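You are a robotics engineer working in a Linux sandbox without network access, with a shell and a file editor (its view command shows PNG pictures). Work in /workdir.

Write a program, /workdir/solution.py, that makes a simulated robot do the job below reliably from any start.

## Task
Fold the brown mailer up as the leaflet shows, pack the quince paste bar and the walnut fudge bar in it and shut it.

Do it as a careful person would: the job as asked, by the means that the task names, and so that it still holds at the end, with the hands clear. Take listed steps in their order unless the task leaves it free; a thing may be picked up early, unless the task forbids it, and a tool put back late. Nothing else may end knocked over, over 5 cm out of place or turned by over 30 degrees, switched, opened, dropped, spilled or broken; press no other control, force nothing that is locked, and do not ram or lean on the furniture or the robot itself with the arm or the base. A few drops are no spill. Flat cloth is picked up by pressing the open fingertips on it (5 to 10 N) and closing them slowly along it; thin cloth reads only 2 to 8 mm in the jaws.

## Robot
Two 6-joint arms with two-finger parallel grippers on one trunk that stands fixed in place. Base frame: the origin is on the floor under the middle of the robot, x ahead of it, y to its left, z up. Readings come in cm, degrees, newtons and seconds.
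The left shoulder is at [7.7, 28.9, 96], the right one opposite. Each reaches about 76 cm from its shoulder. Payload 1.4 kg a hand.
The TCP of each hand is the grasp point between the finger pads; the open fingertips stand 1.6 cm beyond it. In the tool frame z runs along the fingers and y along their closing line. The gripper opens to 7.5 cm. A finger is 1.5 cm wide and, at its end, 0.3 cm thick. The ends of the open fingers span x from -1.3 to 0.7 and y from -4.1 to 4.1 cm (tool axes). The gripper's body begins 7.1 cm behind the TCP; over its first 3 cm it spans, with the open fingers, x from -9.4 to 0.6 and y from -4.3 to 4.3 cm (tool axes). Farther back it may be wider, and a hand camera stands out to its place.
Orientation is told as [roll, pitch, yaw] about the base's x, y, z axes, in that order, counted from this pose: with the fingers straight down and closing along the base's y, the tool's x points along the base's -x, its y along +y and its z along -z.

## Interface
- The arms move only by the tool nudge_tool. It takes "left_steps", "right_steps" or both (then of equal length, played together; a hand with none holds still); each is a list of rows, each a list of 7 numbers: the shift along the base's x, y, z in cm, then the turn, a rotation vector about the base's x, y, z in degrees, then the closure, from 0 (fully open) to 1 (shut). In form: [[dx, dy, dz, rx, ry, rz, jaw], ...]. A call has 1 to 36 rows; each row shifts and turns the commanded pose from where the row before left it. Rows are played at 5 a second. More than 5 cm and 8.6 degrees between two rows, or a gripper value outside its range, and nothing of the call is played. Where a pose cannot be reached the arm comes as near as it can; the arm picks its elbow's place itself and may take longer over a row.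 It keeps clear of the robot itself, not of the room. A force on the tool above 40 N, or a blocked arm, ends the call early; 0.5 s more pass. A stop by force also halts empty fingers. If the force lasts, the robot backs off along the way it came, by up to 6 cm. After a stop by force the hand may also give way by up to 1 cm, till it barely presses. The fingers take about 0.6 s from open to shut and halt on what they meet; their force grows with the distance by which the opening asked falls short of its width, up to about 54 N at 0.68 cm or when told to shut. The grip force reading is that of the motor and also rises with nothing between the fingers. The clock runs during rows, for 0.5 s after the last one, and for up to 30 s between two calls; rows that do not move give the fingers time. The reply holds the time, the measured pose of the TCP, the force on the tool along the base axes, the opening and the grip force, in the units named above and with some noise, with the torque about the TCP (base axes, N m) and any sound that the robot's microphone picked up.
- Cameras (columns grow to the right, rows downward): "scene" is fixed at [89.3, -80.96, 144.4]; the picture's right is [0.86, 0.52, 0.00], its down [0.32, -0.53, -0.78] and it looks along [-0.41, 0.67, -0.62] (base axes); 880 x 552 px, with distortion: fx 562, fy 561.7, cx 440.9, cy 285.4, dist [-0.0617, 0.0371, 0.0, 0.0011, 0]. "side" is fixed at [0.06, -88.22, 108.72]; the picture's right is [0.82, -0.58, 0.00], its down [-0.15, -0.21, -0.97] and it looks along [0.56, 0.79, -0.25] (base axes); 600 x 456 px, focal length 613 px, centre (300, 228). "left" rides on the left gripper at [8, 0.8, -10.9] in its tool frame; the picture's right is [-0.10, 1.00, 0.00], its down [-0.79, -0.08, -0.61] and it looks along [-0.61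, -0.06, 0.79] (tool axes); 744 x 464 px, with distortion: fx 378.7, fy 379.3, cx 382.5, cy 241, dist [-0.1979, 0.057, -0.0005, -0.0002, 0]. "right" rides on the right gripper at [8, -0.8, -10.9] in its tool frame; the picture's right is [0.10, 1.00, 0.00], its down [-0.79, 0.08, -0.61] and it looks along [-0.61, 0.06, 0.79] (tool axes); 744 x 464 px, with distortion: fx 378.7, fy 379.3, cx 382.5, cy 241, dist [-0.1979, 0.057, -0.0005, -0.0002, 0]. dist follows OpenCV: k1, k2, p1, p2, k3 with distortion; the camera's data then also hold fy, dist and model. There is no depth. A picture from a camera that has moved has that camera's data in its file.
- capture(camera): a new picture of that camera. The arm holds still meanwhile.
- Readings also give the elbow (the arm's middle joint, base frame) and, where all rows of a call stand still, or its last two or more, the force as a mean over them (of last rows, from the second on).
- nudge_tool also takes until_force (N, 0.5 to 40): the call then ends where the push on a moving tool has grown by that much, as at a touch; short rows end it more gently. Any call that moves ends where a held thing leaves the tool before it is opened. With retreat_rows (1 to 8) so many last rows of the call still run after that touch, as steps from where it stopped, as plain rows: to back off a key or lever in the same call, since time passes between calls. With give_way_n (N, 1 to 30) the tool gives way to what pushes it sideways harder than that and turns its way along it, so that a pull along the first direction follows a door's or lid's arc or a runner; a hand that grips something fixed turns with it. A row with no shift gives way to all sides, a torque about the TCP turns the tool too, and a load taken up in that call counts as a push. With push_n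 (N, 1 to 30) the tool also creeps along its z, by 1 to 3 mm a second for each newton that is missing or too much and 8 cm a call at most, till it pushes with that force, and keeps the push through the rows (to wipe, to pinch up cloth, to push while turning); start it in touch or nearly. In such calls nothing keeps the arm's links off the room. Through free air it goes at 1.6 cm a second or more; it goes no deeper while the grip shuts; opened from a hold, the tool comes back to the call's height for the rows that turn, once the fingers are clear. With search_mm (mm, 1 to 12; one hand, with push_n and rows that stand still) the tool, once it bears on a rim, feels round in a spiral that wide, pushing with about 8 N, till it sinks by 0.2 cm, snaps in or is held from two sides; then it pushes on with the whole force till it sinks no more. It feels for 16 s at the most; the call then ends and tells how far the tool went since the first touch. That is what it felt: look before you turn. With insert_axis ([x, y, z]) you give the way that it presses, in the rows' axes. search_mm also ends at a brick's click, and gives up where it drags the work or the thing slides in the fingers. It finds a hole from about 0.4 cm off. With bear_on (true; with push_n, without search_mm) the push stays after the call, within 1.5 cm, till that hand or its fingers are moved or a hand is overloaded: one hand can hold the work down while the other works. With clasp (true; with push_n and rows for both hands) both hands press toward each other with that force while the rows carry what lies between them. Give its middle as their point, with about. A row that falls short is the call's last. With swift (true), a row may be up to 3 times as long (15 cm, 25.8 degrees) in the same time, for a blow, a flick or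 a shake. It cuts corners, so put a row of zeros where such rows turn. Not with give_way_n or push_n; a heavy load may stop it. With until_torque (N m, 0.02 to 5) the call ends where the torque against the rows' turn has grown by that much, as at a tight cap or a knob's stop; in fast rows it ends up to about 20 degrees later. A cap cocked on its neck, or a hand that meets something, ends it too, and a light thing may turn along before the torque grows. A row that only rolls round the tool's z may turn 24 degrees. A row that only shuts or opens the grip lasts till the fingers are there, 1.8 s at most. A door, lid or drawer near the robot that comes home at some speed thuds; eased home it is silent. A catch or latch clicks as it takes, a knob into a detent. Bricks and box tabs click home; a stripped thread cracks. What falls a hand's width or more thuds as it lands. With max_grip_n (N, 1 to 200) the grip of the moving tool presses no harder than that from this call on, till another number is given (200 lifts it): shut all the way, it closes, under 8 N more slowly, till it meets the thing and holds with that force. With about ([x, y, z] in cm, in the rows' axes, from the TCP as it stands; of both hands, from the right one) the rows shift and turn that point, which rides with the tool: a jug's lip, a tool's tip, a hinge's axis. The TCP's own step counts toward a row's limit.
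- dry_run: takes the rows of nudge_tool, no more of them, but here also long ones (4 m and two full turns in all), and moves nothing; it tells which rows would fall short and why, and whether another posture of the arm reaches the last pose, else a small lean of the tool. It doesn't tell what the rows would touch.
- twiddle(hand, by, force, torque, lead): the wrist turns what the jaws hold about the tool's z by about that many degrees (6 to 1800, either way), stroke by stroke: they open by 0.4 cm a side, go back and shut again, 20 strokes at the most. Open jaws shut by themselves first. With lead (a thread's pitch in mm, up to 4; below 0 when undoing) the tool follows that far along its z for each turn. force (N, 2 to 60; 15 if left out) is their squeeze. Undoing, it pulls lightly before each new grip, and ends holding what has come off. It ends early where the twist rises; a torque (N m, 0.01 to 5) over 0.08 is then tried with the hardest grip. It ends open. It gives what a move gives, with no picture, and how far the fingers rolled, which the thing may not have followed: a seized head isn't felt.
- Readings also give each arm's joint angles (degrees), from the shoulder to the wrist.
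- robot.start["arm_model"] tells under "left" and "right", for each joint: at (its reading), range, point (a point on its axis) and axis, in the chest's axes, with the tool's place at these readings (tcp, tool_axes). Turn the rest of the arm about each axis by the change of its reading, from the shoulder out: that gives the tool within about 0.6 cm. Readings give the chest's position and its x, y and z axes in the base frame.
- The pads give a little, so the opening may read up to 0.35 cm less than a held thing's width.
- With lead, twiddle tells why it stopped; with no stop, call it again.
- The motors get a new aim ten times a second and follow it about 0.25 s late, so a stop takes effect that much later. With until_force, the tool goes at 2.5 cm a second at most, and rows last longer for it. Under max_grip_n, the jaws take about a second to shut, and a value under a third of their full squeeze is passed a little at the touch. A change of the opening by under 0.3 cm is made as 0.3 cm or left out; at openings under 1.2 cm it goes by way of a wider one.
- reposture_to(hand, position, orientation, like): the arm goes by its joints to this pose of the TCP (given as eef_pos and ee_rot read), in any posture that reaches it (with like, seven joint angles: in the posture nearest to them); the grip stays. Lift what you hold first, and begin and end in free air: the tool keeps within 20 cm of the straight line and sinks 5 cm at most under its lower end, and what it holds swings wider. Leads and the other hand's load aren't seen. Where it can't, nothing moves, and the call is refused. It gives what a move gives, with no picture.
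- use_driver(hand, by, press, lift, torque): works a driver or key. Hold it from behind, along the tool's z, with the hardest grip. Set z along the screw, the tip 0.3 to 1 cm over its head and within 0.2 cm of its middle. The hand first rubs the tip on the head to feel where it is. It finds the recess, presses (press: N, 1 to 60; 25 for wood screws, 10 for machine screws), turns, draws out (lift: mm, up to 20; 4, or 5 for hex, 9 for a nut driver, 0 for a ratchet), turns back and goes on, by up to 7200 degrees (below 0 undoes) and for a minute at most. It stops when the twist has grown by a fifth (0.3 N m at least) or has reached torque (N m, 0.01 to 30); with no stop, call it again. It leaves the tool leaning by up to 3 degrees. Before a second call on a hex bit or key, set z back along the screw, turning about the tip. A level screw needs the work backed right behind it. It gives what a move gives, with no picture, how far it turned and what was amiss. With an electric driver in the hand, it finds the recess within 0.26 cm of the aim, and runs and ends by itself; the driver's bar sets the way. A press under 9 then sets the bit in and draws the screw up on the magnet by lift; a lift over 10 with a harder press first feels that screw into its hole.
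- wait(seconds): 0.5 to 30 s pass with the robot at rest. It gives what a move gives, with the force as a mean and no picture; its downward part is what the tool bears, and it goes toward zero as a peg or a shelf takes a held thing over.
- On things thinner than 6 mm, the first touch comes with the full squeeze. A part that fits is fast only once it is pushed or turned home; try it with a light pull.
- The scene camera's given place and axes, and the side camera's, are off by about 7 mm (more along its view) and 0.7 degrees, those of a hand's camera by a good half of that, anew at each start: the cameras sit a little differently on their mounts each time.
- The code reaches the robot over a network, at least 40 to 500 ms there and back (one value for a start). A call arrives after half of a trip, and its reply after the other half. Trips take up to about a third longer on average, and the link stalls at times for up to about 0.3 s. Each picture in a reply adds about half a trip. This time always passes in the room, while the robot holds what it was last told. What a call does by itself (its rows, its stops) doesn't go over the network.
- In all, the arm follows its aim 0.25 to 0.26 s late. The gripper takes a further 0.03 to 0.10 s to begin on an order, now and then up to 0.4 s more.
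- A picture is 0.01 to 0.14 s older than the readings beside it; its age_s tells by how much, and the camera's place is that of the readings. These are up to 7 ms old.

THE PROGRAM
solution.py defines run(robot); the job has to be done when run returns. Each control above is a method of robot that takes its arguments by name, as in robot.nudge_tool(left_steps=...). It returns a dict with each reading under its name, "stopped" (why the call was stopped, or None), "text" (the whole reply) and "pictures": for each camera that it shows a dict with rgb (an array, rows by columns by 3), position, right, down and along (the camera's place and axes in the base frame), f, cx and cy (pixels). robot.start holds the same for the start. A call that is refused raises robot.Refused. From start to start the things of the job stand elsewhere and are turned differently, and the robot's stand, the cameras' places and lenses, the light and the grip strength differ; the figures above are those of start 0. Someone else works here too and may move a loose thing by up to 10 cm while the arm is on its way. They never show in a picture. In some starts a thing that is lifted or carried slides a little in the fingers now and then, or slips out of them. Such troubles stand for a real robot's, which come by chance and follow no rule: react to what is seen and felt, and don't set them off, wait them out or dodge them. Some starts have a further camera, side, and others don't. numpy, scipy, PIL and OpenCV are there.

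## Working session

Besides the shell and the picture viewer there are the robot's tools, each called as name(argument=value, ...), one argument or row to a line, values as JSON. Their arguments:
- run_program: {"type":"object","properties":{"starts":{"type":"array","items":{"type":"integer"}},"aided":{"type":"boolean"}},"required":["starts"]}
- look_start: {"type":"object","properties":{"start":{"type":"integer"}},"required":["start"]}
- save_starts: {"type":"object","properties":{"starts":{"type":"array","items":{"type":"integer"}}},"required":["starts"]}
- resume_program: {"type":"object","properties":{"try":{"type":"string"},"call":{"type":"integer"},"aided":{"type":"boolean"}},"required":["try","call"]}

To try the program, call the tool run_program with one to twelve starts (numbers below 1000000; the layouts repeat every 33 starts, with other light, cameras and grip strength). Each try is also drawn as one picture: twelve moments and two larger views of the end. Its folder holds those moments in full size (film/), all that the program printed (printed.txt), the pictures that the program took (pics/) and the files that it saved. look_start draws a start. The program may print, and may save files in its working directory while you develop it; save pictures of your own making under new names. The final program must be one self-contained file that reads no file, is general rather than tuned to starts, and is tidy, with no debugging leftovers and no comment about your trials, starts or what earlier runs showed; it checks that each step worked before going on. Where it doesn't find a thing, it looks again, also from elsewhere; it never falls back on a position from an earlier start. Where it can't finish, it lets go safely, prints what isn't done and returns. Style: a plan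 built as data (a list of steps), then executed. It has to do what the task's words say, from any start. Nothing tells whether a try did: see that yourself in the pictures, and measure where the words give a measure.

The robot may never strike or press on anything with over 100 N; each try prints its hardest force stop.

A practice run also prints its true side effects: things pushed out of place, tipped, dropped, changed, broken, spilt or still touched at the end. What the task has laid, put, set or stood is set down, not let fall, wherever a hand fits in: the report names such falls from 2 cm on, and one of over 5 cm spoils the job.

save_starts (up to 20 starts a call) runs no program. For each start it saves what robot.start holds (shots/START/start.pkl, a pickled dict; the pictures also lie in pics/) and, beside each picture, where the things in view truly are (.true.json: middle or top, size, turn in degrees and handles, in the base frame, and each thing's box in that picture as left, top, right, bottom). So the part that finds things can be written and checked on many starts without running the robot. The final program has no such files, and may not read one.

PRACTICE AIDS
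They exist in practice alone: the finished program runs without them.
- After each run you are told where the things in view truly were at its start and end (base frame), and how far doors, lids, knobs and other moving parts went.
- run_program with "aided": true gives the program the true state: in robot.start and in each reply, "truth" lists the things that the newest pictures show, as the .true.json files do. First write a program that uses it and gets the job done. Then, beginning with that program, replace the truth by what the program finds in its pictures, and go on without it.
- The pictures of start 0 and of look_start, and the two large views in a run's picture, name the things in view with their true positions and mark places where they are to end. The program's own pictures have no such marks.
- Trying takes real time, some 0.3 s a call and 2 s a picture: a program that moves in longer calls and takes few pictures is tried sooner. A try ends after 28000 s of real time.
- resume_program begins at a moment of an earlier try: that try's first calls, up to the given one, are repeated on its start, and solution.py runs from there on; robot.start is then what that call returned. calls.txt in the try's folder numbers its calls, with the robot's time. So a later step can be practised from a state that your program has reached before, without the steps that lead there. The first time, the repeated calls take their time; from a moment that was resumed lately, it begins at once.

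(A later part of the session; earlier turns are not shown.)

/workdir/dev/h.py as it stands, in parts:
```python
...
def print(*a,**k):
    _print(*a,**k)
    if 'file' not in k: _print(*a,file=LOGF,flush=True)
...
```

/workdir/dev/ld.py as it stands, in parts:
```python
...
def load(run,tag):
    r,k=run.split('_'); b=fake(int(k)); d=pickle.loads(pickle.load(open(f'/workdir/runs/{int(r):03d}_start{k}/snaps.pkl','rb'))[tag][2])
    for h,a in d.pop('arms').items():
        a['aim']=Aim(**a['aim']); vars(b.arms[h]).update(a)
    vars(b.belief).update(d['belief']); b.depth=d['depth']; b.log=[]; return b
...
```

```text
truly, at the end (base frame, cm): brown mailer middle [39.4, 0.4, 74.1], turned -93.0 degrees; quince paste bar middle [40.2, 0.7, 75.2], turned 88.0 degrees; brown mailer inside top [39.8, 0.4, 74.3], turned -93.0 degrees; walnut fudge bar middle [39.7, -0.1, 77.0], turned 89.0 degrees; brown mailer right wall top middle [39.0, -8.6, 80.2], turned to 92.9 degrees (shut 90.0, open 0.0); brown mailer left wall top middle [39.8, 9.4, 80.2], turned to 93.1 degrees (shut 90.0, open 0.0); brown mailer right front ear middle [35.8, -8.4, 77.1], turned to 89.5 degrees (shut 90.0, open 0.0); brown mailer right outer wall middle [39.0, -8.9, 77.2], turned to 89.6 degrees (shut 90.0, open 0.0); brown mailer right lid wing middle [39.1, -7.8, 77.8], turned to 89.0 degrees (shut 90.0, open 0.0); brown mailer left front ear middle [36.6, 9.6, 77.1], turned to 89.5 degrees (shut 90.0, open 0.0); brown mailer right inner wall middle [39.0, -8.2, 77.2], turned to 86.4 degrees (shut 90.0, open 0.0); brown mailer left outer wall middle [39.8, 9.8, 77.2], turned to 89.6 degrees (shut 90.0, open 0.0); brown mailer left lid wing middle [39.9, 8.6, 77.8], turned to 89.0 degrees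 (shut 90.0, open 0.0); brown mailer left inner wall middle [39.8, 9.1, 77.2], turned to 86.2 degrees (shut 90.0, open 0.0); brown mailer right back ear middle [42.1, -8.7, 77.0], turned to 89.5 degrees (shut 90.0, open 0.0); brown mailer left back ear middle [42.9, 9.3, 77.0], turned to 89.5 degrees (shut 90.0, open 0.0)
truly, parts that move: brown mailer left wall top turns from 90 (shut) to 0 (open) degrees: 0 at the start, 0 to 98.9 on the way, 93.1 at the end; brown mailer left outer wall turns from 90 (shut) to 0 (open) degrees: -0 at the start, -0 to 90.4 on the way, 89.6 at the end; brown mailer right front ear turns from 90 (shut) to 0 (open) degrees: -0 at the start, -19.2 to 154.4 on the way, 89.5 at the end; brown mailer left inner wall turns from 90 (shut) to 0 (open) degrees: 0 at the start, 0 to 106.4 on the way, 86.2 at the end; brown mailer right outer wall turns from 90 (shut) to 0 (open) degrees: -0 at the start, -0 to 90.5 on the way, 89.6 at the end; brown mailer right wall top turns from 90 (shut) to 0 (open) degrees: 0 at the start, -1.4 to 97.5 on the way, 92.9 at the end; brown mailer left back ear turns from 90 (shut) to 0 (open) degrees: 0 at the start, -30 to 145.9 on the way, 89.5 at the end; brown mailer right inner wall turns from 90 (shut) to 0 (open) degrees: 0 at the start, 0 to 109.9 on the way, 86.4 at the end
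lay the blank crosswise: the right hand has strayed from its way
The mailer is folded, packed and shut.

start 215: the program ran to its end; ended at 1106 s after 534 calls; force stops 0; side effects: none; picture: runs/093_start215/film.png
truly, at the start (base frame, cm): brown mailer middle [39.5, -4.8, 74.1], turned -78.0 degrees; quince paste bar middle [54.4, 33.3, 74.9], turned 165.0 degrees; brown mailer inside top [39.9, -4.7, 74.3], turned -78.0 degrees; walnut fudge bar middle [57.6, -26.3, 74.8], turned -170.0 degrees; brown mailer front wall middle [31.0, -6.6, 74.1], turned to 0.0 degrees (shut 90.0, open 0.0); brown mailer right front ear middle [33.6, -17.8, 74.1], turned to -0.0 degrees (shut 90.0, open 0.0); brown mailer right outer wall middle [42.1, -16.9, 74.1], turned to -0.0 degrees (shut 90.0, open 0.0); brown mailer right wall top middle [42.9, -20.2, 74.1], turned to 0.0 degrees (shut 90.0, open 0.0); brown mailer left front ear middle [28.7, 4.6, 74.1], turned to -0.0 degrees (shut 90.0, open 0.0); brown mailer right inner wall middle [43.6, -23.5, 74.1], turned to 0.0 degrees (shut 90.0, open 0.0); brown mailer back wall middle [48.0, -2.9, 74.1], turned to -0.0 degrees (shut 90.0, open 0.0); brown mailer left outer wall middle [36.9, 7.3, 74.1], turned to -0.0 degrees (shut 90.0, open 0.0); brown mailer right back ear middle [50.3, -14.2, 74.1], turned to 0.0 degrees (shut 90.0, open 0.0); brown mailer left wall top middle [36.1, 10.6, 74.1], turned to 0.0 degrees (shut 90.0, open 0.0); brown mailer left back ear middle [45.4, 8.3, 74.1], turned to 0.0 degrees (shut 90.0, open 0.0); brown mailer left inner wall middle [35.4, 13.9, 74.1], turned to 0.0 degrees (shut 90.0, open 0.0)
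truly, at the end (base frame, cm): brown mailer middle [39.3, 0.8, 74.1], turned -88.0 degrees; quince paste bar middle [39.6, 1.1, 75.2], turned 91.0 degrees; brown mailer inside top [39.7, 0.9, 74.3], turned -88.0 degrees; walnut fudge bar middle [39.3, 0.3, 77.0], turned -88.0 degrees; brown mailer left wall top middle [38.9, 9.9, 80.2], turned to 93.5 degrees (shut 90.0, open 0.0); brown mailer right wall top middle [39.6, -8.2, 80.2], turned to 92.8 degrees (shut 90.0, open 0.0); brown mailer left front ear middle [35.7, 9.7, 77.1], turned to 89.5 degrees (shut 90.0, open 0.0); brown mailer right front ear middle [36.4, -8.3, 77.1], turned to 89.5 degrees (shut 90.0, open 0.0); brown mailer left outer wall middle [38.9, 10.2, 77.2], turned to 89.6 degrees (shut 90.0, open 0.0); brown mailer left lid wing middle [39.0, 9.1, 77.8], turned to 89.5 degrees (shut 90.0, open 0.0); brown mailer left inner wall middle [38.9, 9.5, 77.2], turned to 85.8 degrees (shut 90.0, open 0.0); brown mailer right outer wall middle [39.6, -8.5, 77.2], turned to 89.6 degrees (shut 90.0, open 0.0); brown mailer right lid wing middle [39.6, -7.4, 77.8], turned to 89.0 degrees (shut 90.0, open 0.0); brown mailer right inner wall middle [39.6, -7.8, 77.2], turned to 86.5 degrees (shut 90.0, open 0.0); brown mailer left back ear middle [42.0, 10.0, 77.0], turned to 89.5 degrees (shut 90.0, open 0.0); brown mailer right back ear middle [42.7, -8.0, 77.0], turned to 89.5 degrees (shut 90.0, open 0.0)
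truly, parts that move: brown mailer front wall turns from 90 (shut) to 0 (open) degrees: 0 at the start, 0 to 143.8 on the way, 89.3 at the end; brown mailer right front ear turns from 90 (shut) to 0 (open) degrees: -0 at the start, -16.3 to 156.4 on the way, 89.5 at the end; brown mailer right outer wall turns from 90 (shut) to 0 (open) degrees: -0 at the start, -0 to 90.5 on the way, 89.6 at the end; brown mailer right wall top turns from 90 (shut) to 0 (open) degrees: 0 at the start, -1.4 to 97.5 on the way, 92.8 at the end; brown mailer left front ear turns from 90 (shut) to 0 (open) degrees: -0 at the start, -16.3 to 151.7 on the way, 89.5 at the end; brown mailer right inner wall turns from 90 (shut) to 0 (open) degrees: 0 at the start, 0 to 110.1 on the way, 86.5 at the end; brown mailer back wall turns from 90 (shut) to 0 (open) degrees: -0 at the start, -0 to 150 on the way, 90.9 at the end; brown mailer left outer wall turns from 90 (shut) to 0 (open) degrees: -0 at the start, -0 to 90.4 on the way, 89.6 at the end
The mailer is folded, packed and shut.

start 216: the program ran to its end; ended at 1111 s after 540 calls; force stops 0; side effects: none; picture: runs/093_start216/film.png
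truly, at the start (base frame, cm): brown mailer middle [39.4, 13.3, 74.1], turned -140.0 degrees; quince paste bar middle [38.1, 36.1, 74.9], turned -143.0 degrees; brown mailer inside top [39.7, 13.0, 74.3], turned -140.0 degrees; walnut fudge bar middle [40.4, -25.3, 74.8], turned 44.0 degrees; brown mailer right inner wall middle [24.7, 1.1, 74.1], turned to 0.0 degrees (shut 90.0, open 0.0); brown mailer right wall top middle [27.3, 3.2, 74.1], turned to 0.0 degrees (shut 90.0, open 0.0); brown mailer right outer wall middle [29.9, 5.4, 74.1], turned to -0.0 degrees (shut 90.0, open 0.0); brown mailer right back ear middle [36.1, -0.6, 74.1], turned to 0.0 degrees (shut 90.0, open 0.0); brown mailer right lid wing middle [42.5, -6.7, 74.1], turned to 0.0 degrees (shut 90.0, open 0.0); brown mailer right front ear middle [25.1, 12.5, 74.1], turned to -0.0 degrees (shut 90.0, open 0.0); brown mailer front wall middle [33.9, 20.0, 74.1], turned to 0.0 degrees (shut 90.0, open 0.0); brown mailer left front ear middle [42.8, 27.2, 74.1], turned to -0.0 degrees (shut 90.0, open 0.0); brown mailer back wall middle [45.0, 6.6, 74.1], turned to -0.0 degrees (shut 90.0, open 0.0); brown mailer lid middle [50.5, 0.0, 74.1], turned to -0.0 degrees (shut 90.0, open 0.0); brown mailer left outer wall middle [49.0, 21.2, 74.1], turned to -0.0 degrees (shut 90.0, open 0.0); brown mailer left wall top middle [51.6, 23.4, 74.1], turned to 0.0 degrees (shut 90.0, open 0.0)
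truly, at the end (base frame, cm): brown mailer middle [40.1, 0.1, 74.1], turned -88.0 degrees; quince paste bar middle [40.7, 0.4, 75.2], turned 92.0 degrees; brown mailer inside top [40.5, 0.1, 74.3], turned -88.0 degrees; walnut fudge bar middle [39.9, -0.3, 77.0], turned 92.0 degrees; brown mailer left wall top middle [39.8, 9.1, 80.2], turned to 93.0 degrees (shut 90.0, open 0.0); brown mailer right wall top middle [40.4, -9.0, 80.2], turned to 93.1 degrees (shut 90.0, open 0.0); brown mailer left front ear middle [36.6, 9.0, 77.1], turned to 89.5 degrees (shut 90.0, open 0.0); brown mailer left outer wall middle [39.8, 9.4, 77.2], turned to 89.6 degrees (shut 90.0, open 0.0); brown mailer right front ear middle [37.2, -9.1, 77.1], turned to 89.5 degrees (shut 90.0, open 0.0); brown mailer left lid wing middle [39.9, 8.3, 77.8], turned to 90.1 degrees (shut 90.0, open 0.0); brown mailer left inner wall middle [39.8, 8.7, 77.2], turned to 86.4 degrees (shut 90.0, open 0.0); brown mailer right outer wall middle [40.4, -9.3, 77.2], turned to 89.6 degrees (shut 90.0, open 0.0); brown mailer right lid wing middle [40.4, -8.2, 77.8], turned to 89.0 degrees (shut 90.0, open 0.0); brown mailer right inner wall middle [40.4, -8.6, 77.2], turned to 86.2 degrees (shut 90.0, open 0.0); brown mailer left back ear middle [42.9, 9.2, 77.0], turned to 89.5 degrees (shut 90.0, open 0.0); brown mailer right back ear middle [43.5, -8.8, 77.0], turned to 89.5 degrees (shut 90.0, open 0.0)
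truly, parts that move: brown mailer right inner wall turns from 90 (shut) to 0 (open) degrees: 0 at the start, 0 to 107.5 on the way, 86.2 at the end; brown mailer right wall top turns from 90 (shut) to 0 (open) degrees: 0 at the start, -1.6 to 96.6 on the way, 93.1 at the end; brown mailer right outer wall turns from 90 (shut) to 0 (open) degrees: -0 at the start, -0 to 90.5 on the way, 89.6 at the end; brown mailer right back ear turns from 90 (shut) to 0 (open) degrees: 0 at the start, -25.6 to 146.5 on the way, 89.5 at the end; brown mailer right lid wing turns from 90 (shut) to 0 (open) degrees: 0 at the start, -2 to 150.1 on the way, 89 at the end; brown mailer right front ear turns from 90 (shut) to 0 (open) degrees: -0 at the start, -28.1 to 153.9 on the way, 89.5 at the end; brown mailer front wall turns from 90 (shut) to 0 (open) degrees: 0 at the start, 0 to 148.6 on the way, 89.3 at the end; brown mailer left front ear turns from 90 (shut) to 0 (open) degrees: -0 at the start, -28.1 to 154.1 on the way, 89.5 at the end
The mailer is folded, packed and shut.

start 217: the program ran to its end; ended at 1212 s after 565 calls; force stops 0; side effects: none; picture: runs/093_start217/film.png
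truly, at the start (base frame, cm): brown mailer middle [47.5, -9.0, 74.1], turned -59.0 degrees; quince paste bar middle [59.9, 19.4, 74.9], turned -102.0 degrees; brown mailer inside top [47.9, -8.7, 74.3], turned -59.0 degrees; walnut fudge bar middle [52.1, -47.0, 74.8], turned 1.0 degrees; brown mailer front wall middle [40.1, -13.5, 74.1], turned to 0.0 degrees (shut 90.0, open 0.0); brown mailer left front ear middle [34.3, -3.6, 74.1], turned to -0.0 degrees (shut 90.0, open 0.0); brown mailer right front ear middle [46.2, -23.2, 74.1], turned to -0.0 degrees (shut 90.0, open 0.0); brown mailer left outer wall middle [41.1, 1.6, 74.1], turned to -0.0 degrees (shut 90.0, open 0.0); brown mailer right outer wall middle [54.0, -19.6, 74.1], turned to -0.0 degrees (shut 90.0, open 0.0); brown mailer left wall top middle [39.3, 4.5, 74.1], turned to 0.0 degrees (shut 90.0, open 0.0); brown mailer right wall top middle [55.7, -22.4, 74.1], turned to 0.0 degrees (shut 90.0, open 0.0); brown mailer left inner wall middle [37.6, 7.4, 74.1], turned to 0.0 degrees (shut 90.0, open 0.0); brown mailer right inner wall middle [57.5, -25.3, 74.1], turned to 0.0 degrees (shut 90.0, open 0.0); brown mailer back wall middle [55.0, -4.4, 74.1], turned to -0.0 degrees (shut 90.0, open 0.0); brown mailer left back ear middle [48.9, 5.3, 74.1], turned to 0.0 degrees (shut 90.0, open 0.0); brown mailer right back ear middle [60.8, -14.3, 74.1], turned to 0.0 degrees (shut 90.0, open 0.0)
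truly, at the end (base frame, cm): brown mailer middle [38.9, -1.2, 74.1], turned -91.0 degrees; quince paste bar middle [39.4, -1.5, 75.2], turned 88.0 degrees; brown mailer inside top [39.3, -1.3, 74.3], turned -91.0 degrees; walnut fudge bar middle [38.7, -1.3, 77.0], turned 90.0 degrees; brown mailer right wall top middle [38.7, -10.3, 80.2], turned to 92.8 degrees (shut 90.0, open 0.0); brown mailer left wall top middle [39.1, 7.8, 80.2], turned to 92.9 degrees (shut 90.0, open 0.0); brown mailer right front ear middle [35.5, -10.2, 77.1], turned to 89.5 degrees (shut 90.0, open 0.0); brown mailer left front ear middle [35.9, 7.8, 77.1], turned to 89.5 degrees (shut 90.0, open 0.0); brown mailer right outer wall middle [38.7, -10.6, 77.2], turned to 89.6 degrees (shut 90.0, open 0.0); brown mailer right lid wing middle [38.8, -9.5, 77.8], turned to 89.0 degrees (shut 90.0, open 0.0); brown mailer right inner wall middle [38.7, -9.9, 77.2], turned to 86.5 degrees (shut 90.0, open 0.0); brown mailer left outer wall middle [39.1, 8.1, 77.2], turned to 89.6 degrees (shut 90.0, open 0.0); brown mailer left lid wing middle [39.2, 7.0, 77.8], turned to 89.0 degrees (shut 90.0, open 0.0); brown mailer left inner wall middle [39.1, 7.4, 77.2], turned to 86.4 degrees (shut 90.0, open 0.0); brown mailer right back ear middle [41.8, -10.3, 77.0], turned to 89.5 degrees (shut 90.0, open 0.0); brown mailer left back ear middle [42.2, 7.7, 77.0], turned to 89.5 degrees (shut 90.0, open 0.0)
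truly, parts that move: brown mailer front wall turns from 90 (shut) to 0 (open) degrees: 0 at the start, 0 to 144.1 on the way, 89.3 at the end; brown mailer left front ear turns from 90 (shut) to 0 (open) degrees: -0 at the start, -17 to 150.2 on the way, 89.5 at the end; brown mailer right front ear turns from 90 (shut) to 0 (open) degrees: -0 at the start, -17 to 157.1 on the way, 89.5 at the end; brown mailer left outer wall turns from 90 (shut) to 0 (open) degrees: -0 at the start, -0 to 90.4 on the way, 89.6 at the end; brown mailer right outer wall turns from 90 (shut) to 0 (open) degrees: -0 at the start, -0 to 90.5 on the way, 89.6 at the end; brown mailer left wall top turns from 90 (shut) to 0 (open) degrees: 0 at the start, -1.5 to 99 on the way, 92.9 at the end; brown mailer right wall top turns from 90 (shut) to 0 (open) degrees: 0 at the start, -1 to 98.2 on the way, 92.8 at the end; brown mailer left inner wall turns from 90 (shut) to 0 (open) degrees: 0 at the start, 0 to 106.2 on the way, 86.4 at the end
clear the quince paste bar out of the way: the quince paste bar had to be drawn nearer first
The mailer is folded, packed and shut.

start 218: the program ran to its end; ended at 1009 s after 526 calls; force stops 0; side effects: none; picture: runs/093_start218/film.png
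truly, at the start (base frame, cm): brown mailer middle [44.4, -11.8, 74.1], turned -80.0 degrees; quince paste bar middle [57.6, 23.2, 74.9], turned -168.0 degrees; brown mailer inside top [44.8, -11.7, 74.3], turned -80.0 degrees; walnut fudge bar middle [43.7, -44.4, 74.8], turned 152.0 degrees; brown mailer right front ear middle [38.1, -24.6, 74.1], turned to -0.0 degrees (shut 90.0, open 0.0); brown mailer left inner wall middle [41.0, 7.0, 74.1], turned to 0.0 degrees (shut 90.0, open 0.0); brown mailer left wall top middle [41.6, 3.8, 74.1], turned to 0.0 degrees (shut 90.0, open 0.0); brown mailer left front ear middle [33.9, -2.0, 74.1], turned to -0.0 degrees (shut 90.0, open 0.0); brown mailer front wall middle [35.9, -13.3, 74.1], turned to 0.0 degrees (shut 90.0, open 0.0); brown mailer left outer wall middle [42.2, 0.4, 74.1], turned to -0.0 degrees (shut 90.0, open 0.0); brown mailer right outer wall middle [46.6, -24.0, 74.1], turned to -0.0 degrees (shut 90.0, open 0.0); brown mailer right wall top middle [47.2, -27.3, 74.1], turned to 0.0 degrees (shut 90.0, open 0.0); brown mailer right inner wall middle [47.8, -30.6, 74.1], turned to 0.0 degrees (shut 90.0, open 0.0); brown mailer left back ear middle [50.8, 1.1, 74.1], turned to 0.0 degrees (shut 90.0, open 0.0); brown mailer right back ear middle [54.9, -21.5, 74.1], turned to 0.0 degrees (shut 90.0, open 0.0); brown mailer back wall middle [53.0, -10.2, 74.1], turned to -0.0 degrees (shut 90.0, open 0.0)
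truly, at the end (base frame, cm): brown mailer middle [40.8, -1.0, 74.1], turned -87.0 degrees; quince paste bar middle [41.4, -0.7, 75.2], turned 92.0 degrees; brown mailer inside top [41.2, -1.0, 74.3], turned -87.0 degrees; walnut fudge bar middle [41.0, -2.0, 77.0], turned -87.0 degrees; brown mailer left wall top middle [40.4, 8.0, 80.2], turned to 93.4 degrees (shut 90.0, open 0.0); brown mailer right wall top middle [41.3, -10.0, 80.2], turned to 93.1 degrees (shut 90.0, open 0.0); brown mailer left front ear middle [37.2, 7.8, 77.1], turned to 89.5 degrees (shut 90.0, open 0.0); brown mailer left outer wall middle [40.4, 8.3, 77.2], turned to 89.6 degrees (shut 90.0, open 0.0); brown mailer left lid wing middle [40.5, 7.2, 77.8], turned to 89.0 degrees (shut 90.0, open 0.0); brown mailer right front ear middle [38.1, -10.2, 77.1], turned to 89.5 degrees (shut 90.0, open 0.0); brown mailer left inner wall middle [40.4, 7.6, 77.2], turned to 85.9 degrees (shut 90.0, open 0.0); brown mailer right outer wall middle [41.3, -10.3, 77.2], turned to 89.6 degrees (shut 90.0, open 0.0); brown mailer right lid wing middle [41.3, -9.2, 77.8], turned to 89.0 degrees (shut 90.0, open 0.0); brown mailer right inner wall middle [41.3, -9.6, 77.2], turned to 86.2 degrees (shut 90.0, open 0.0); brown mailer left back ear middle [43.5, 8.1, 77.0], turned to 89.5 degrees (shut 90.0, open 0.0); brown mailer right back ear middle [44.4, -9.9, 77.0], turned to 89.5 degrees (shut 90.0, open 0.0)
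truly, parts that move: brown mailer right front ear turns from 90 (shut) to 0 (open) degrees: -0 at the start, -17.1 to 157.7 on the way, 89.5 at the end; brown mailer left inner wall turns from 90 (shut) to 0 (open) degrees: 0 at the start, -0.1 to 106.8 on the way, 85.9 at the end; brown mailer left wall top turns from 90 (shut) to 0 (open) degrees: 0 at the start, -1.3 to 98.5 on the way, 93.4 at the end; brown mailer left front ear turns from 90 (shut) to 0 (open) degrees: -0 at the start, -17.1 to 155 on the way, 89.5 at the end; brown mailer front wall turns from 90 (shut) to 0 (open) degrees: 0 at the start, 0 to 144.1 on the way, 89.3 at the end; brown mailer left outer wall turns from 90 (shut) to 0 (open) degrees: -0 at the start, -1.9 to 90.4 on the way, 89.6 at the end; brown mailer right outer wall turns from 90 (shut) to 0 (open) degrees: -0 at the start, -0 to 90.8 on the way, 89.6 at the end; brown mailer right wall top turns from 90 (shut) to 0 (open) degrees: 0 at the start, 0 to 94.5 on the way, 93.1 at the end
The mailer is folded, packed and shut.

start 219: the program ran to its end; ended at 1163 s after 499 calls; force stops 0; side effects: none; picture: runs/093_start219/film.png
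truly, at the start (base frame, cm): brown mailer middle [44.3, -10.6, 74.1], turned 165.0 degrees; quince paste bar middle [34.5, 28.1, 74.9], turned -61.0 degrees; brown mailer inside top [44.2, -11.0, 74.3], turned 165.0 degrees; walnut fudge bar middle [41.3, -46.0, 74.8], turned -61.0 degrees; brown mailer right front ear middle [35.4, 0.6, 74.1], turned to -0.0 degrees (shut 90.0, open 0.0); brown mailer right inner wall middle [25.9, -5.7, 74.1], turned to 0.0 degrees (shut 90.0, open 0.0); brown mailer right wall top middle [29.1, -6.5, 74.1], turned to -0.0 degrees (shut 90.0, open 0.0); brown mailer right outer wall middle [32.4, -7.4, 74.1], turned to -0.0 degrees (shut 90.0, open 0.0); brown mailer right back ear middle [31.0, -15.9, 74.1], turned to 0.0 degrees (shut 90.0, open 0.0); brown mailer front wall middle [46.6, -2.2, 74.1], turned to 0.0 degrees (shut 90.0, open 0.0); brown mailer tuck flap middle [37.8, -35.2, 74.1], turned to -0.0 degrees (shut 90.0, open 0.0); brown mailer back wall middle [42.1, -19.0, 74.1], turned to -0.0 degrees (shut 90.0, open 0.0); brown mailer right lid wing middle [29.8, -24.6, 74.1], turned to 0.0 degrees (shut 90.0, open 0.0); brown mailer left front ear middle [57.6, -5.3, 74.1], turned to -0.0 degrees (shut 90.0, open 0.0); brown mailer lid middle [39.9, -27.3, 74.1], turned to -0.0 degrees (shut 90.0, open 0.0); brown mailer left outer wall middle [56.3, -13.8, 74.1], turned to -0.0 degrees (shut 90.0, open 0.0)
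truly, at the end (base frame, cm): brown mailer middle [39.4, 0.3, 74.1], turned -88.0 degrees; quince paste bar middle [40.1, -0.3, 75.2], turned -89.0 degrees; brown mailer inside top [39.8, 0.3, 74.3], turned -88.0 degrees; walnut fudge bar middle [39.2, 0.7, 77.0], turned 91.0 degrees; brown mailer left wall top middle [39.2, 9.3, 80.2], turned to 92.9 degrees (shut 90.0, open 0.0); brown mailer right wall top middle [39.7, -8.7, 80.2], turned to 92.8 degrees (shut 90.0, open 0.0); brown mailer left front ear middle [36.0, 9.2, 77.1], turned to 89.5 degrees (shut 90.0, open 0.0); brown mailer right front ear middle [36.5, -8.8, 77.1], turned to 89.5 degrees (shut 90.0, open 0.0); brown mailer left outer wall middle [39.1, 9.7, 77.2], turned to 89.6 degrees (shut 90.0, open 0.0); brown mailer left lid wing middle [39.3, 8.5, 77.8], turned to 89.8 degrees (shut 90.0, open 0.0); brown mailer left inner wall middle [39.2, 8.9, 77.2], turned to 86.4 degrees (shut 90.0, open 0.0); brown mailer right outer wall middle [39.7, -9.0, 77.2], turned to 89.6 degrees (shut 90.0, open 0.0); brown mailer right lid wing middle [39.8, -7.9, 77.8], turned to 89.2 degrees (shut 90.0, open 0.0); brown mailer right inner wall middle [39.7, -8.3, 77.2], turned to 86.5 degrees (shut 90.0, open 0.0); brown mailer left back ear middle [42.3, 9.4, 77.0], turned to 89.5 degrees (shut 90.0, open 0.0); brown mailer right back ear middle [42.8, -8.6, 77.0], turned to 89.5 degrees (shut 90.0, open 0.0)
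truly, parts that move: brown mailer right front ear turns from 90 (shut) to 0 (open) degrees: -0 at the start, -34.3 to 152.8 on the way, 89.5 at the end; brown mailer right inner wall turns from 90 (shut) to 0 (open) degrees: 0 at the start, 0 to 110.2 on the way, 86.5 at the end; brown mailer right wall top turns from 90 (shut) to 0 (open) degrees: -0 at the start, -1.6 to 99 on the way, 92.8 at the end; brown mailer right outer wall turns from 90 (shut) to 0 (open) degrees: -0 at the start, -0 to 90.5 on the way, 89.6 at the end; brown mailer right back ear turns from 90 (shut) to 0 (open) degrees: 0 at the start, -33.3 to 146.8 on the way, 89.5 at the end; brown mailer front wall turns from 90 (shut) to 0 (open) degrees: 0 at the start, 0 to 150.1 on the way, 89.3 at the end; brown mailer tuck flap turns from 90 (shut) to 0 (open) degrees: -0 at the start, -0 to 108.6 on the way, 88.1 at the end; brown mailer back wall turns from 90 (shut) to 0 (open) degrees: -0 at the start, -0 to 149.6 on the way, 90.9 at the end
The mailer is folded, packed and shut.

start 220: the program ran to its end; ended at 1040 s after 499 calls; force stops 0; side effects: none; picture: runs/093_start220/film.png
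truly, at the start (base frame, cm): brown mailer middle [42.1, -17.7, 74.1], turned 6.0 degrees; quince paste bar middle [35.1, 20.1, 74.9], turned -131.0 degrees; brown mailer inside top [42.0, -17.3, 74.3], turned 6.0 degrees; walnut fudge bar middle [43.0, -50.0, 74.8], turned -104.0 degrees; brown mailer left lid wing middle [30.0, -1.5, 74.1], turned to 0.0 degrees (shut 90.0, open 0.0); brown mailer left back ear middle [29.8, -10.3, 74.1], turned to 0.0 degrees (shut 90.0, open 0.0); brown mailer left front ear middle [31.5, -27.3, 74.1], turned to -0.0 degrees (shut 90.0, open 0.0); brown mailer lid middle [40.4, -0.5, 74.1], turned to -0.0 degrees (shut 90.0, open 0.0); brown mailer tuck flap middle [39.6, 7.6, 74.1], turned to -0.0 degrees (shut 90.0, open 0.0); brown mailer front wall middle [42.9, -26.3, 74.1], turned to 0.0 degrees (shut 90.0, open 0.0); brown mailer back wall middle [41.2, -9.0, 74.1], turned to -0.0 degrees (shut 90.0, open 0.0); brown mailer left outer wall middle [29.7, -18.9, 74.1], turned to -0.0 degrees (shut 90.0, open 0.0); brown mailer left wall top middle [26.4, -19.2, 74.1], turned to -0.0 degrees (shut 90.0, open 0.0); brown mailer left inner wall middle [23.1, -19.6, 74.1], turned to -0.0 degrees (shut 90.0, open 0.0); brown mailer right lid wing middle [50.8, 0.5, 74.1], turned to 0.0 degrees (shut 90.0, open 0.0); brown mailer right front ear middle [54.3, -25.1, 74.1], turned to -0.0 degrees (shut 90.0, open 0.0)
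truly, at the end (base frame, cm): brown mailer middle [39.6, 0.4, 74.1], turned -88.0 degrees; quince paste bar middle [39.9, 1.1, 75.2], turned 92.0 degrees; brown mailer left wall top middle [39.3, 9.4, 80.2], turned to 92.9 degrees (shut 90.0, open 0.0); brown mailer right wall top middle [40.0, -8.6, 80.2], turned to 92.8 degrees (shut 90.0, open 0.0); brown mailer right front ear middle [36.9, -8.7, 77.1], turned to 89.5 degrees (shut 90.0, open 0.0); brown mailer left front ear middle [36.1, 9.3, 77.1], turned to 89.5 degrees (shut 90.0, open 0.0); brown mailer left outer wall middle [39.2, 9.8, 77.2], turned to 89.6 degrees (shut 90.0, open 0.0); brown mailer left lid wing middle [39.4, 8.7, 77.8], turned to 89.0 degrees (shut 90.0, open 0.0); brown mailer right outer wall middle [40.0, -8.9, 77.2], turned to 89.6 degrees (shut 90.0, open 0.0); brown mailer right lid wing middle [40.1, -7.8, 77.8], turned to 89.0 degrees (shut 90.0, open 0.0); brown mailer left inner wall middle [39.3, 9.1, 77.2], turned to 86.4 degrees (shut 90.0, open 0.0); brown mailer right inner wall middle [40.0, -8.2, 77.2], turned to 86.5 degrees (shut 90.0, open 0.0); brown mailer left back ear middle [42.4, 9.6, 77.0], turned to 89.5 degrees (shut 90.0, open 0.0); brown mailer right back ear middle [43.1, -8.4, 77.0], turned to 89.5 degrees (shut 90.0, open 0.0); brown mailer lid middle [39.7, 0.4, 80.0], turned to 91.5 degrees (shut 90.0, open 0.0); brown mailer front wall middle [34.0, 0.2, 77.2], turned to 89.3 degrees (shut 90.0, open 0.0)
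truly, parts that move: brown mailer left lid wing turns from 90 (shut) to 0 (open) degrees: 0 at the start, -0.3 to 153.2 on the way, 89 at the end; brown mailer left back ear turns from 90 (shut) to 0 (open) degrees: 0 at the start, -27.8 to 152.2 on the way, 89.5 at the end; brown mailer left front ear turns from 90 (shut) to 0 (open) degrees: -0 at the start, -24.9 to 159.2 on the way, 89.5 at the end; brown mailer lid turns from 90 (shut) to 0 (open) degrees: -0 at the start, -17.7 to 91.5 on the way, 91.5 at the end; brown mailer tuck flap turns from 90 (shut) to 0 (open) degrees: -0 at the start, -0 to 115.3 on the way, 88.1 at the end; brown mailer front wall turns from 90 (shut) to 0 (open) degrees: 0 at the start, 0 to 147.1 on the way, 89.3 at the end; brown mailer back wall turns from 90 (shut) to 0 (open) degrees: -0 at the start, -0 to 148.2 on the way, 90.9 at the end; brown mailer left outer wall turns from 90 (shut) to 0 (open) degrees: -0 at the start, -0.3 to 90.4 on the way, 89.6 at the end
The mailer is folded, packed and shut.
```

```bash
cd /workdir; ls runs/093_start220 runs/093_start220/film; ls runs/093_start220/pics | tail -8; cat runs/093_start220/printed.txt; tail -5 runs/093_start220/calls.txt | cut -c1-300
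```

```text
runs/093_start220:
calls.txt
film
film.png
pics
printed.txt
solution.py

runs/093_start220/film:
00_0s.png
01_62s.png
02_108s.png
03_194s.png
04_341s.png
05_467s.png
06_588s.png
07_665s.png
08_775s.png
09_912s.png
10_979s.png
11_1040s.png
521_right.json
521_right.png
542_scene.json
542_scene.png
543_left.json
543_left.png
544_right.json
544_right.png
The mailer is folded, packed and shut.
495 1033.1 s nudge_tool
496 1039.1 s nudge_tool
497 1039.3 s capture
498 1039.7 s capture
499 1040.0 s capture
```

View /workdir/runs/093_start220/film.png

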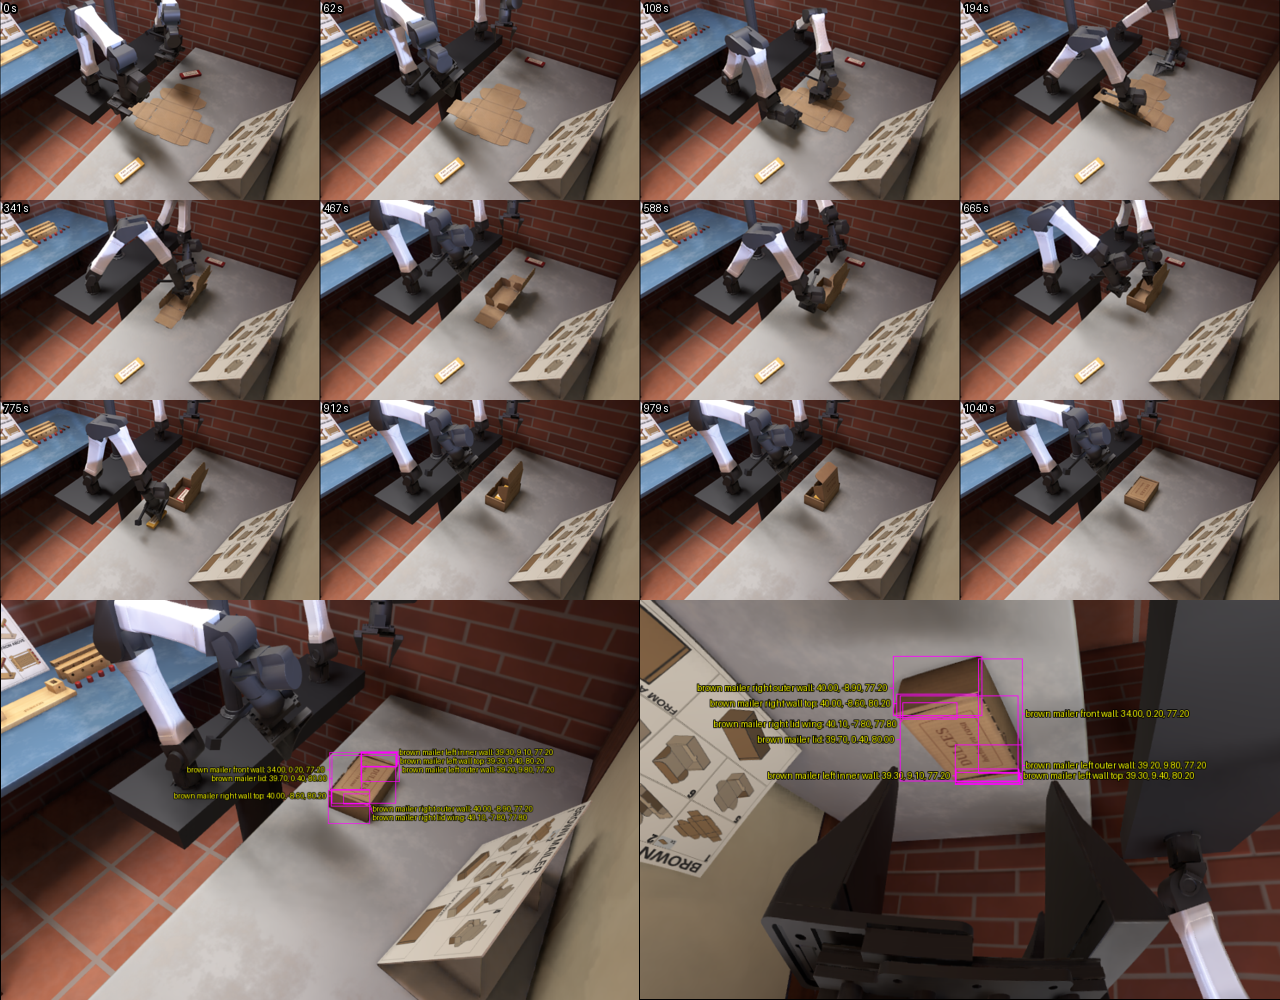

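```bash
cd /workdir; cat > dev/ends.py <<'E'
import sys,glob,cv2,numpy as np
run=sys.argv[1]
tiles=[]
for d in sorted(glob.glob(f'runs/{run}_start*')):
    name=d.split('start')[1]
    row=[]
    f=sorted(glob.glob(d+'/pics/*_right.png'))[-1]
    g=sorted(glob.glob(d+'/pics/*_scene.png'))[-1]
    import json
    for p in (g,f):
        im=cv2.imread(p); j=json.load(open(p[:-4]+'.json'))
        def get(k): return np.array(j[k],float)
        try:
            pos=get('position'); r,dn,al=get('right'),get('down'),get('along')
            P=np.array([39.5,0,78])-pos
            if abs(pos).max()<3: P=np.array([.395,0,.78])-pos
            u=j['cx']+j['f']*(P@r)/(P@al); v=j['cy']+j['f']*(P@dn)/(P@al)
        except Exception as e:
            print(e,list(j)); raise
        s=75 if p==g else 115
        im=cv2.copyMakeBorder(im,200,200,200,200,cv2.BORDER_CONSTANT)
        c=im[int(v)+200-s:int(v)+200+s,int(u)+200-s:int(u)+200+s]
        c=cv2.resize(c,(266,266),interpolation=cv2.INTER_CUBIC)
        c=np.clip(255*(c/255.)**0.75,0,255).astype(np.uint8)
        cv2.putText(c,name,(4,16),0,0.55,(0,255,255),1)
        row.append(c)
    tiles.append(np.hstack(row))
while len(tiles)%3: tiles.append(np.zeros_like(tiles[0]))
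cv2.imwrite('view/ends.jpg',np.vstack([np.hstack(tiles[i:i+3]) for i in range(0,len(tiles),3)]),[1,90])
E
python3 dev/ends.py 093; python3 - <<'E'
import cv2,numpy as np,glob
fs=sorted(glob.glob('/workdir/runs/093_start220/film/*.png'))[8:]
t=[]
for f in fs:
    im=cv2.imread(f); h,w=im.shape[:2]
    c=im[int(h*.25):int(h*.68),int(w*.42):int(w*.72)]
    t.append(cv2.resize(c,(396,356),interpolation=cv2.INTER_CUBIC))
cv2.imwrite('/workdir/view/s.jpg',np.hstack(t))
E
```

```text
(no output)
```

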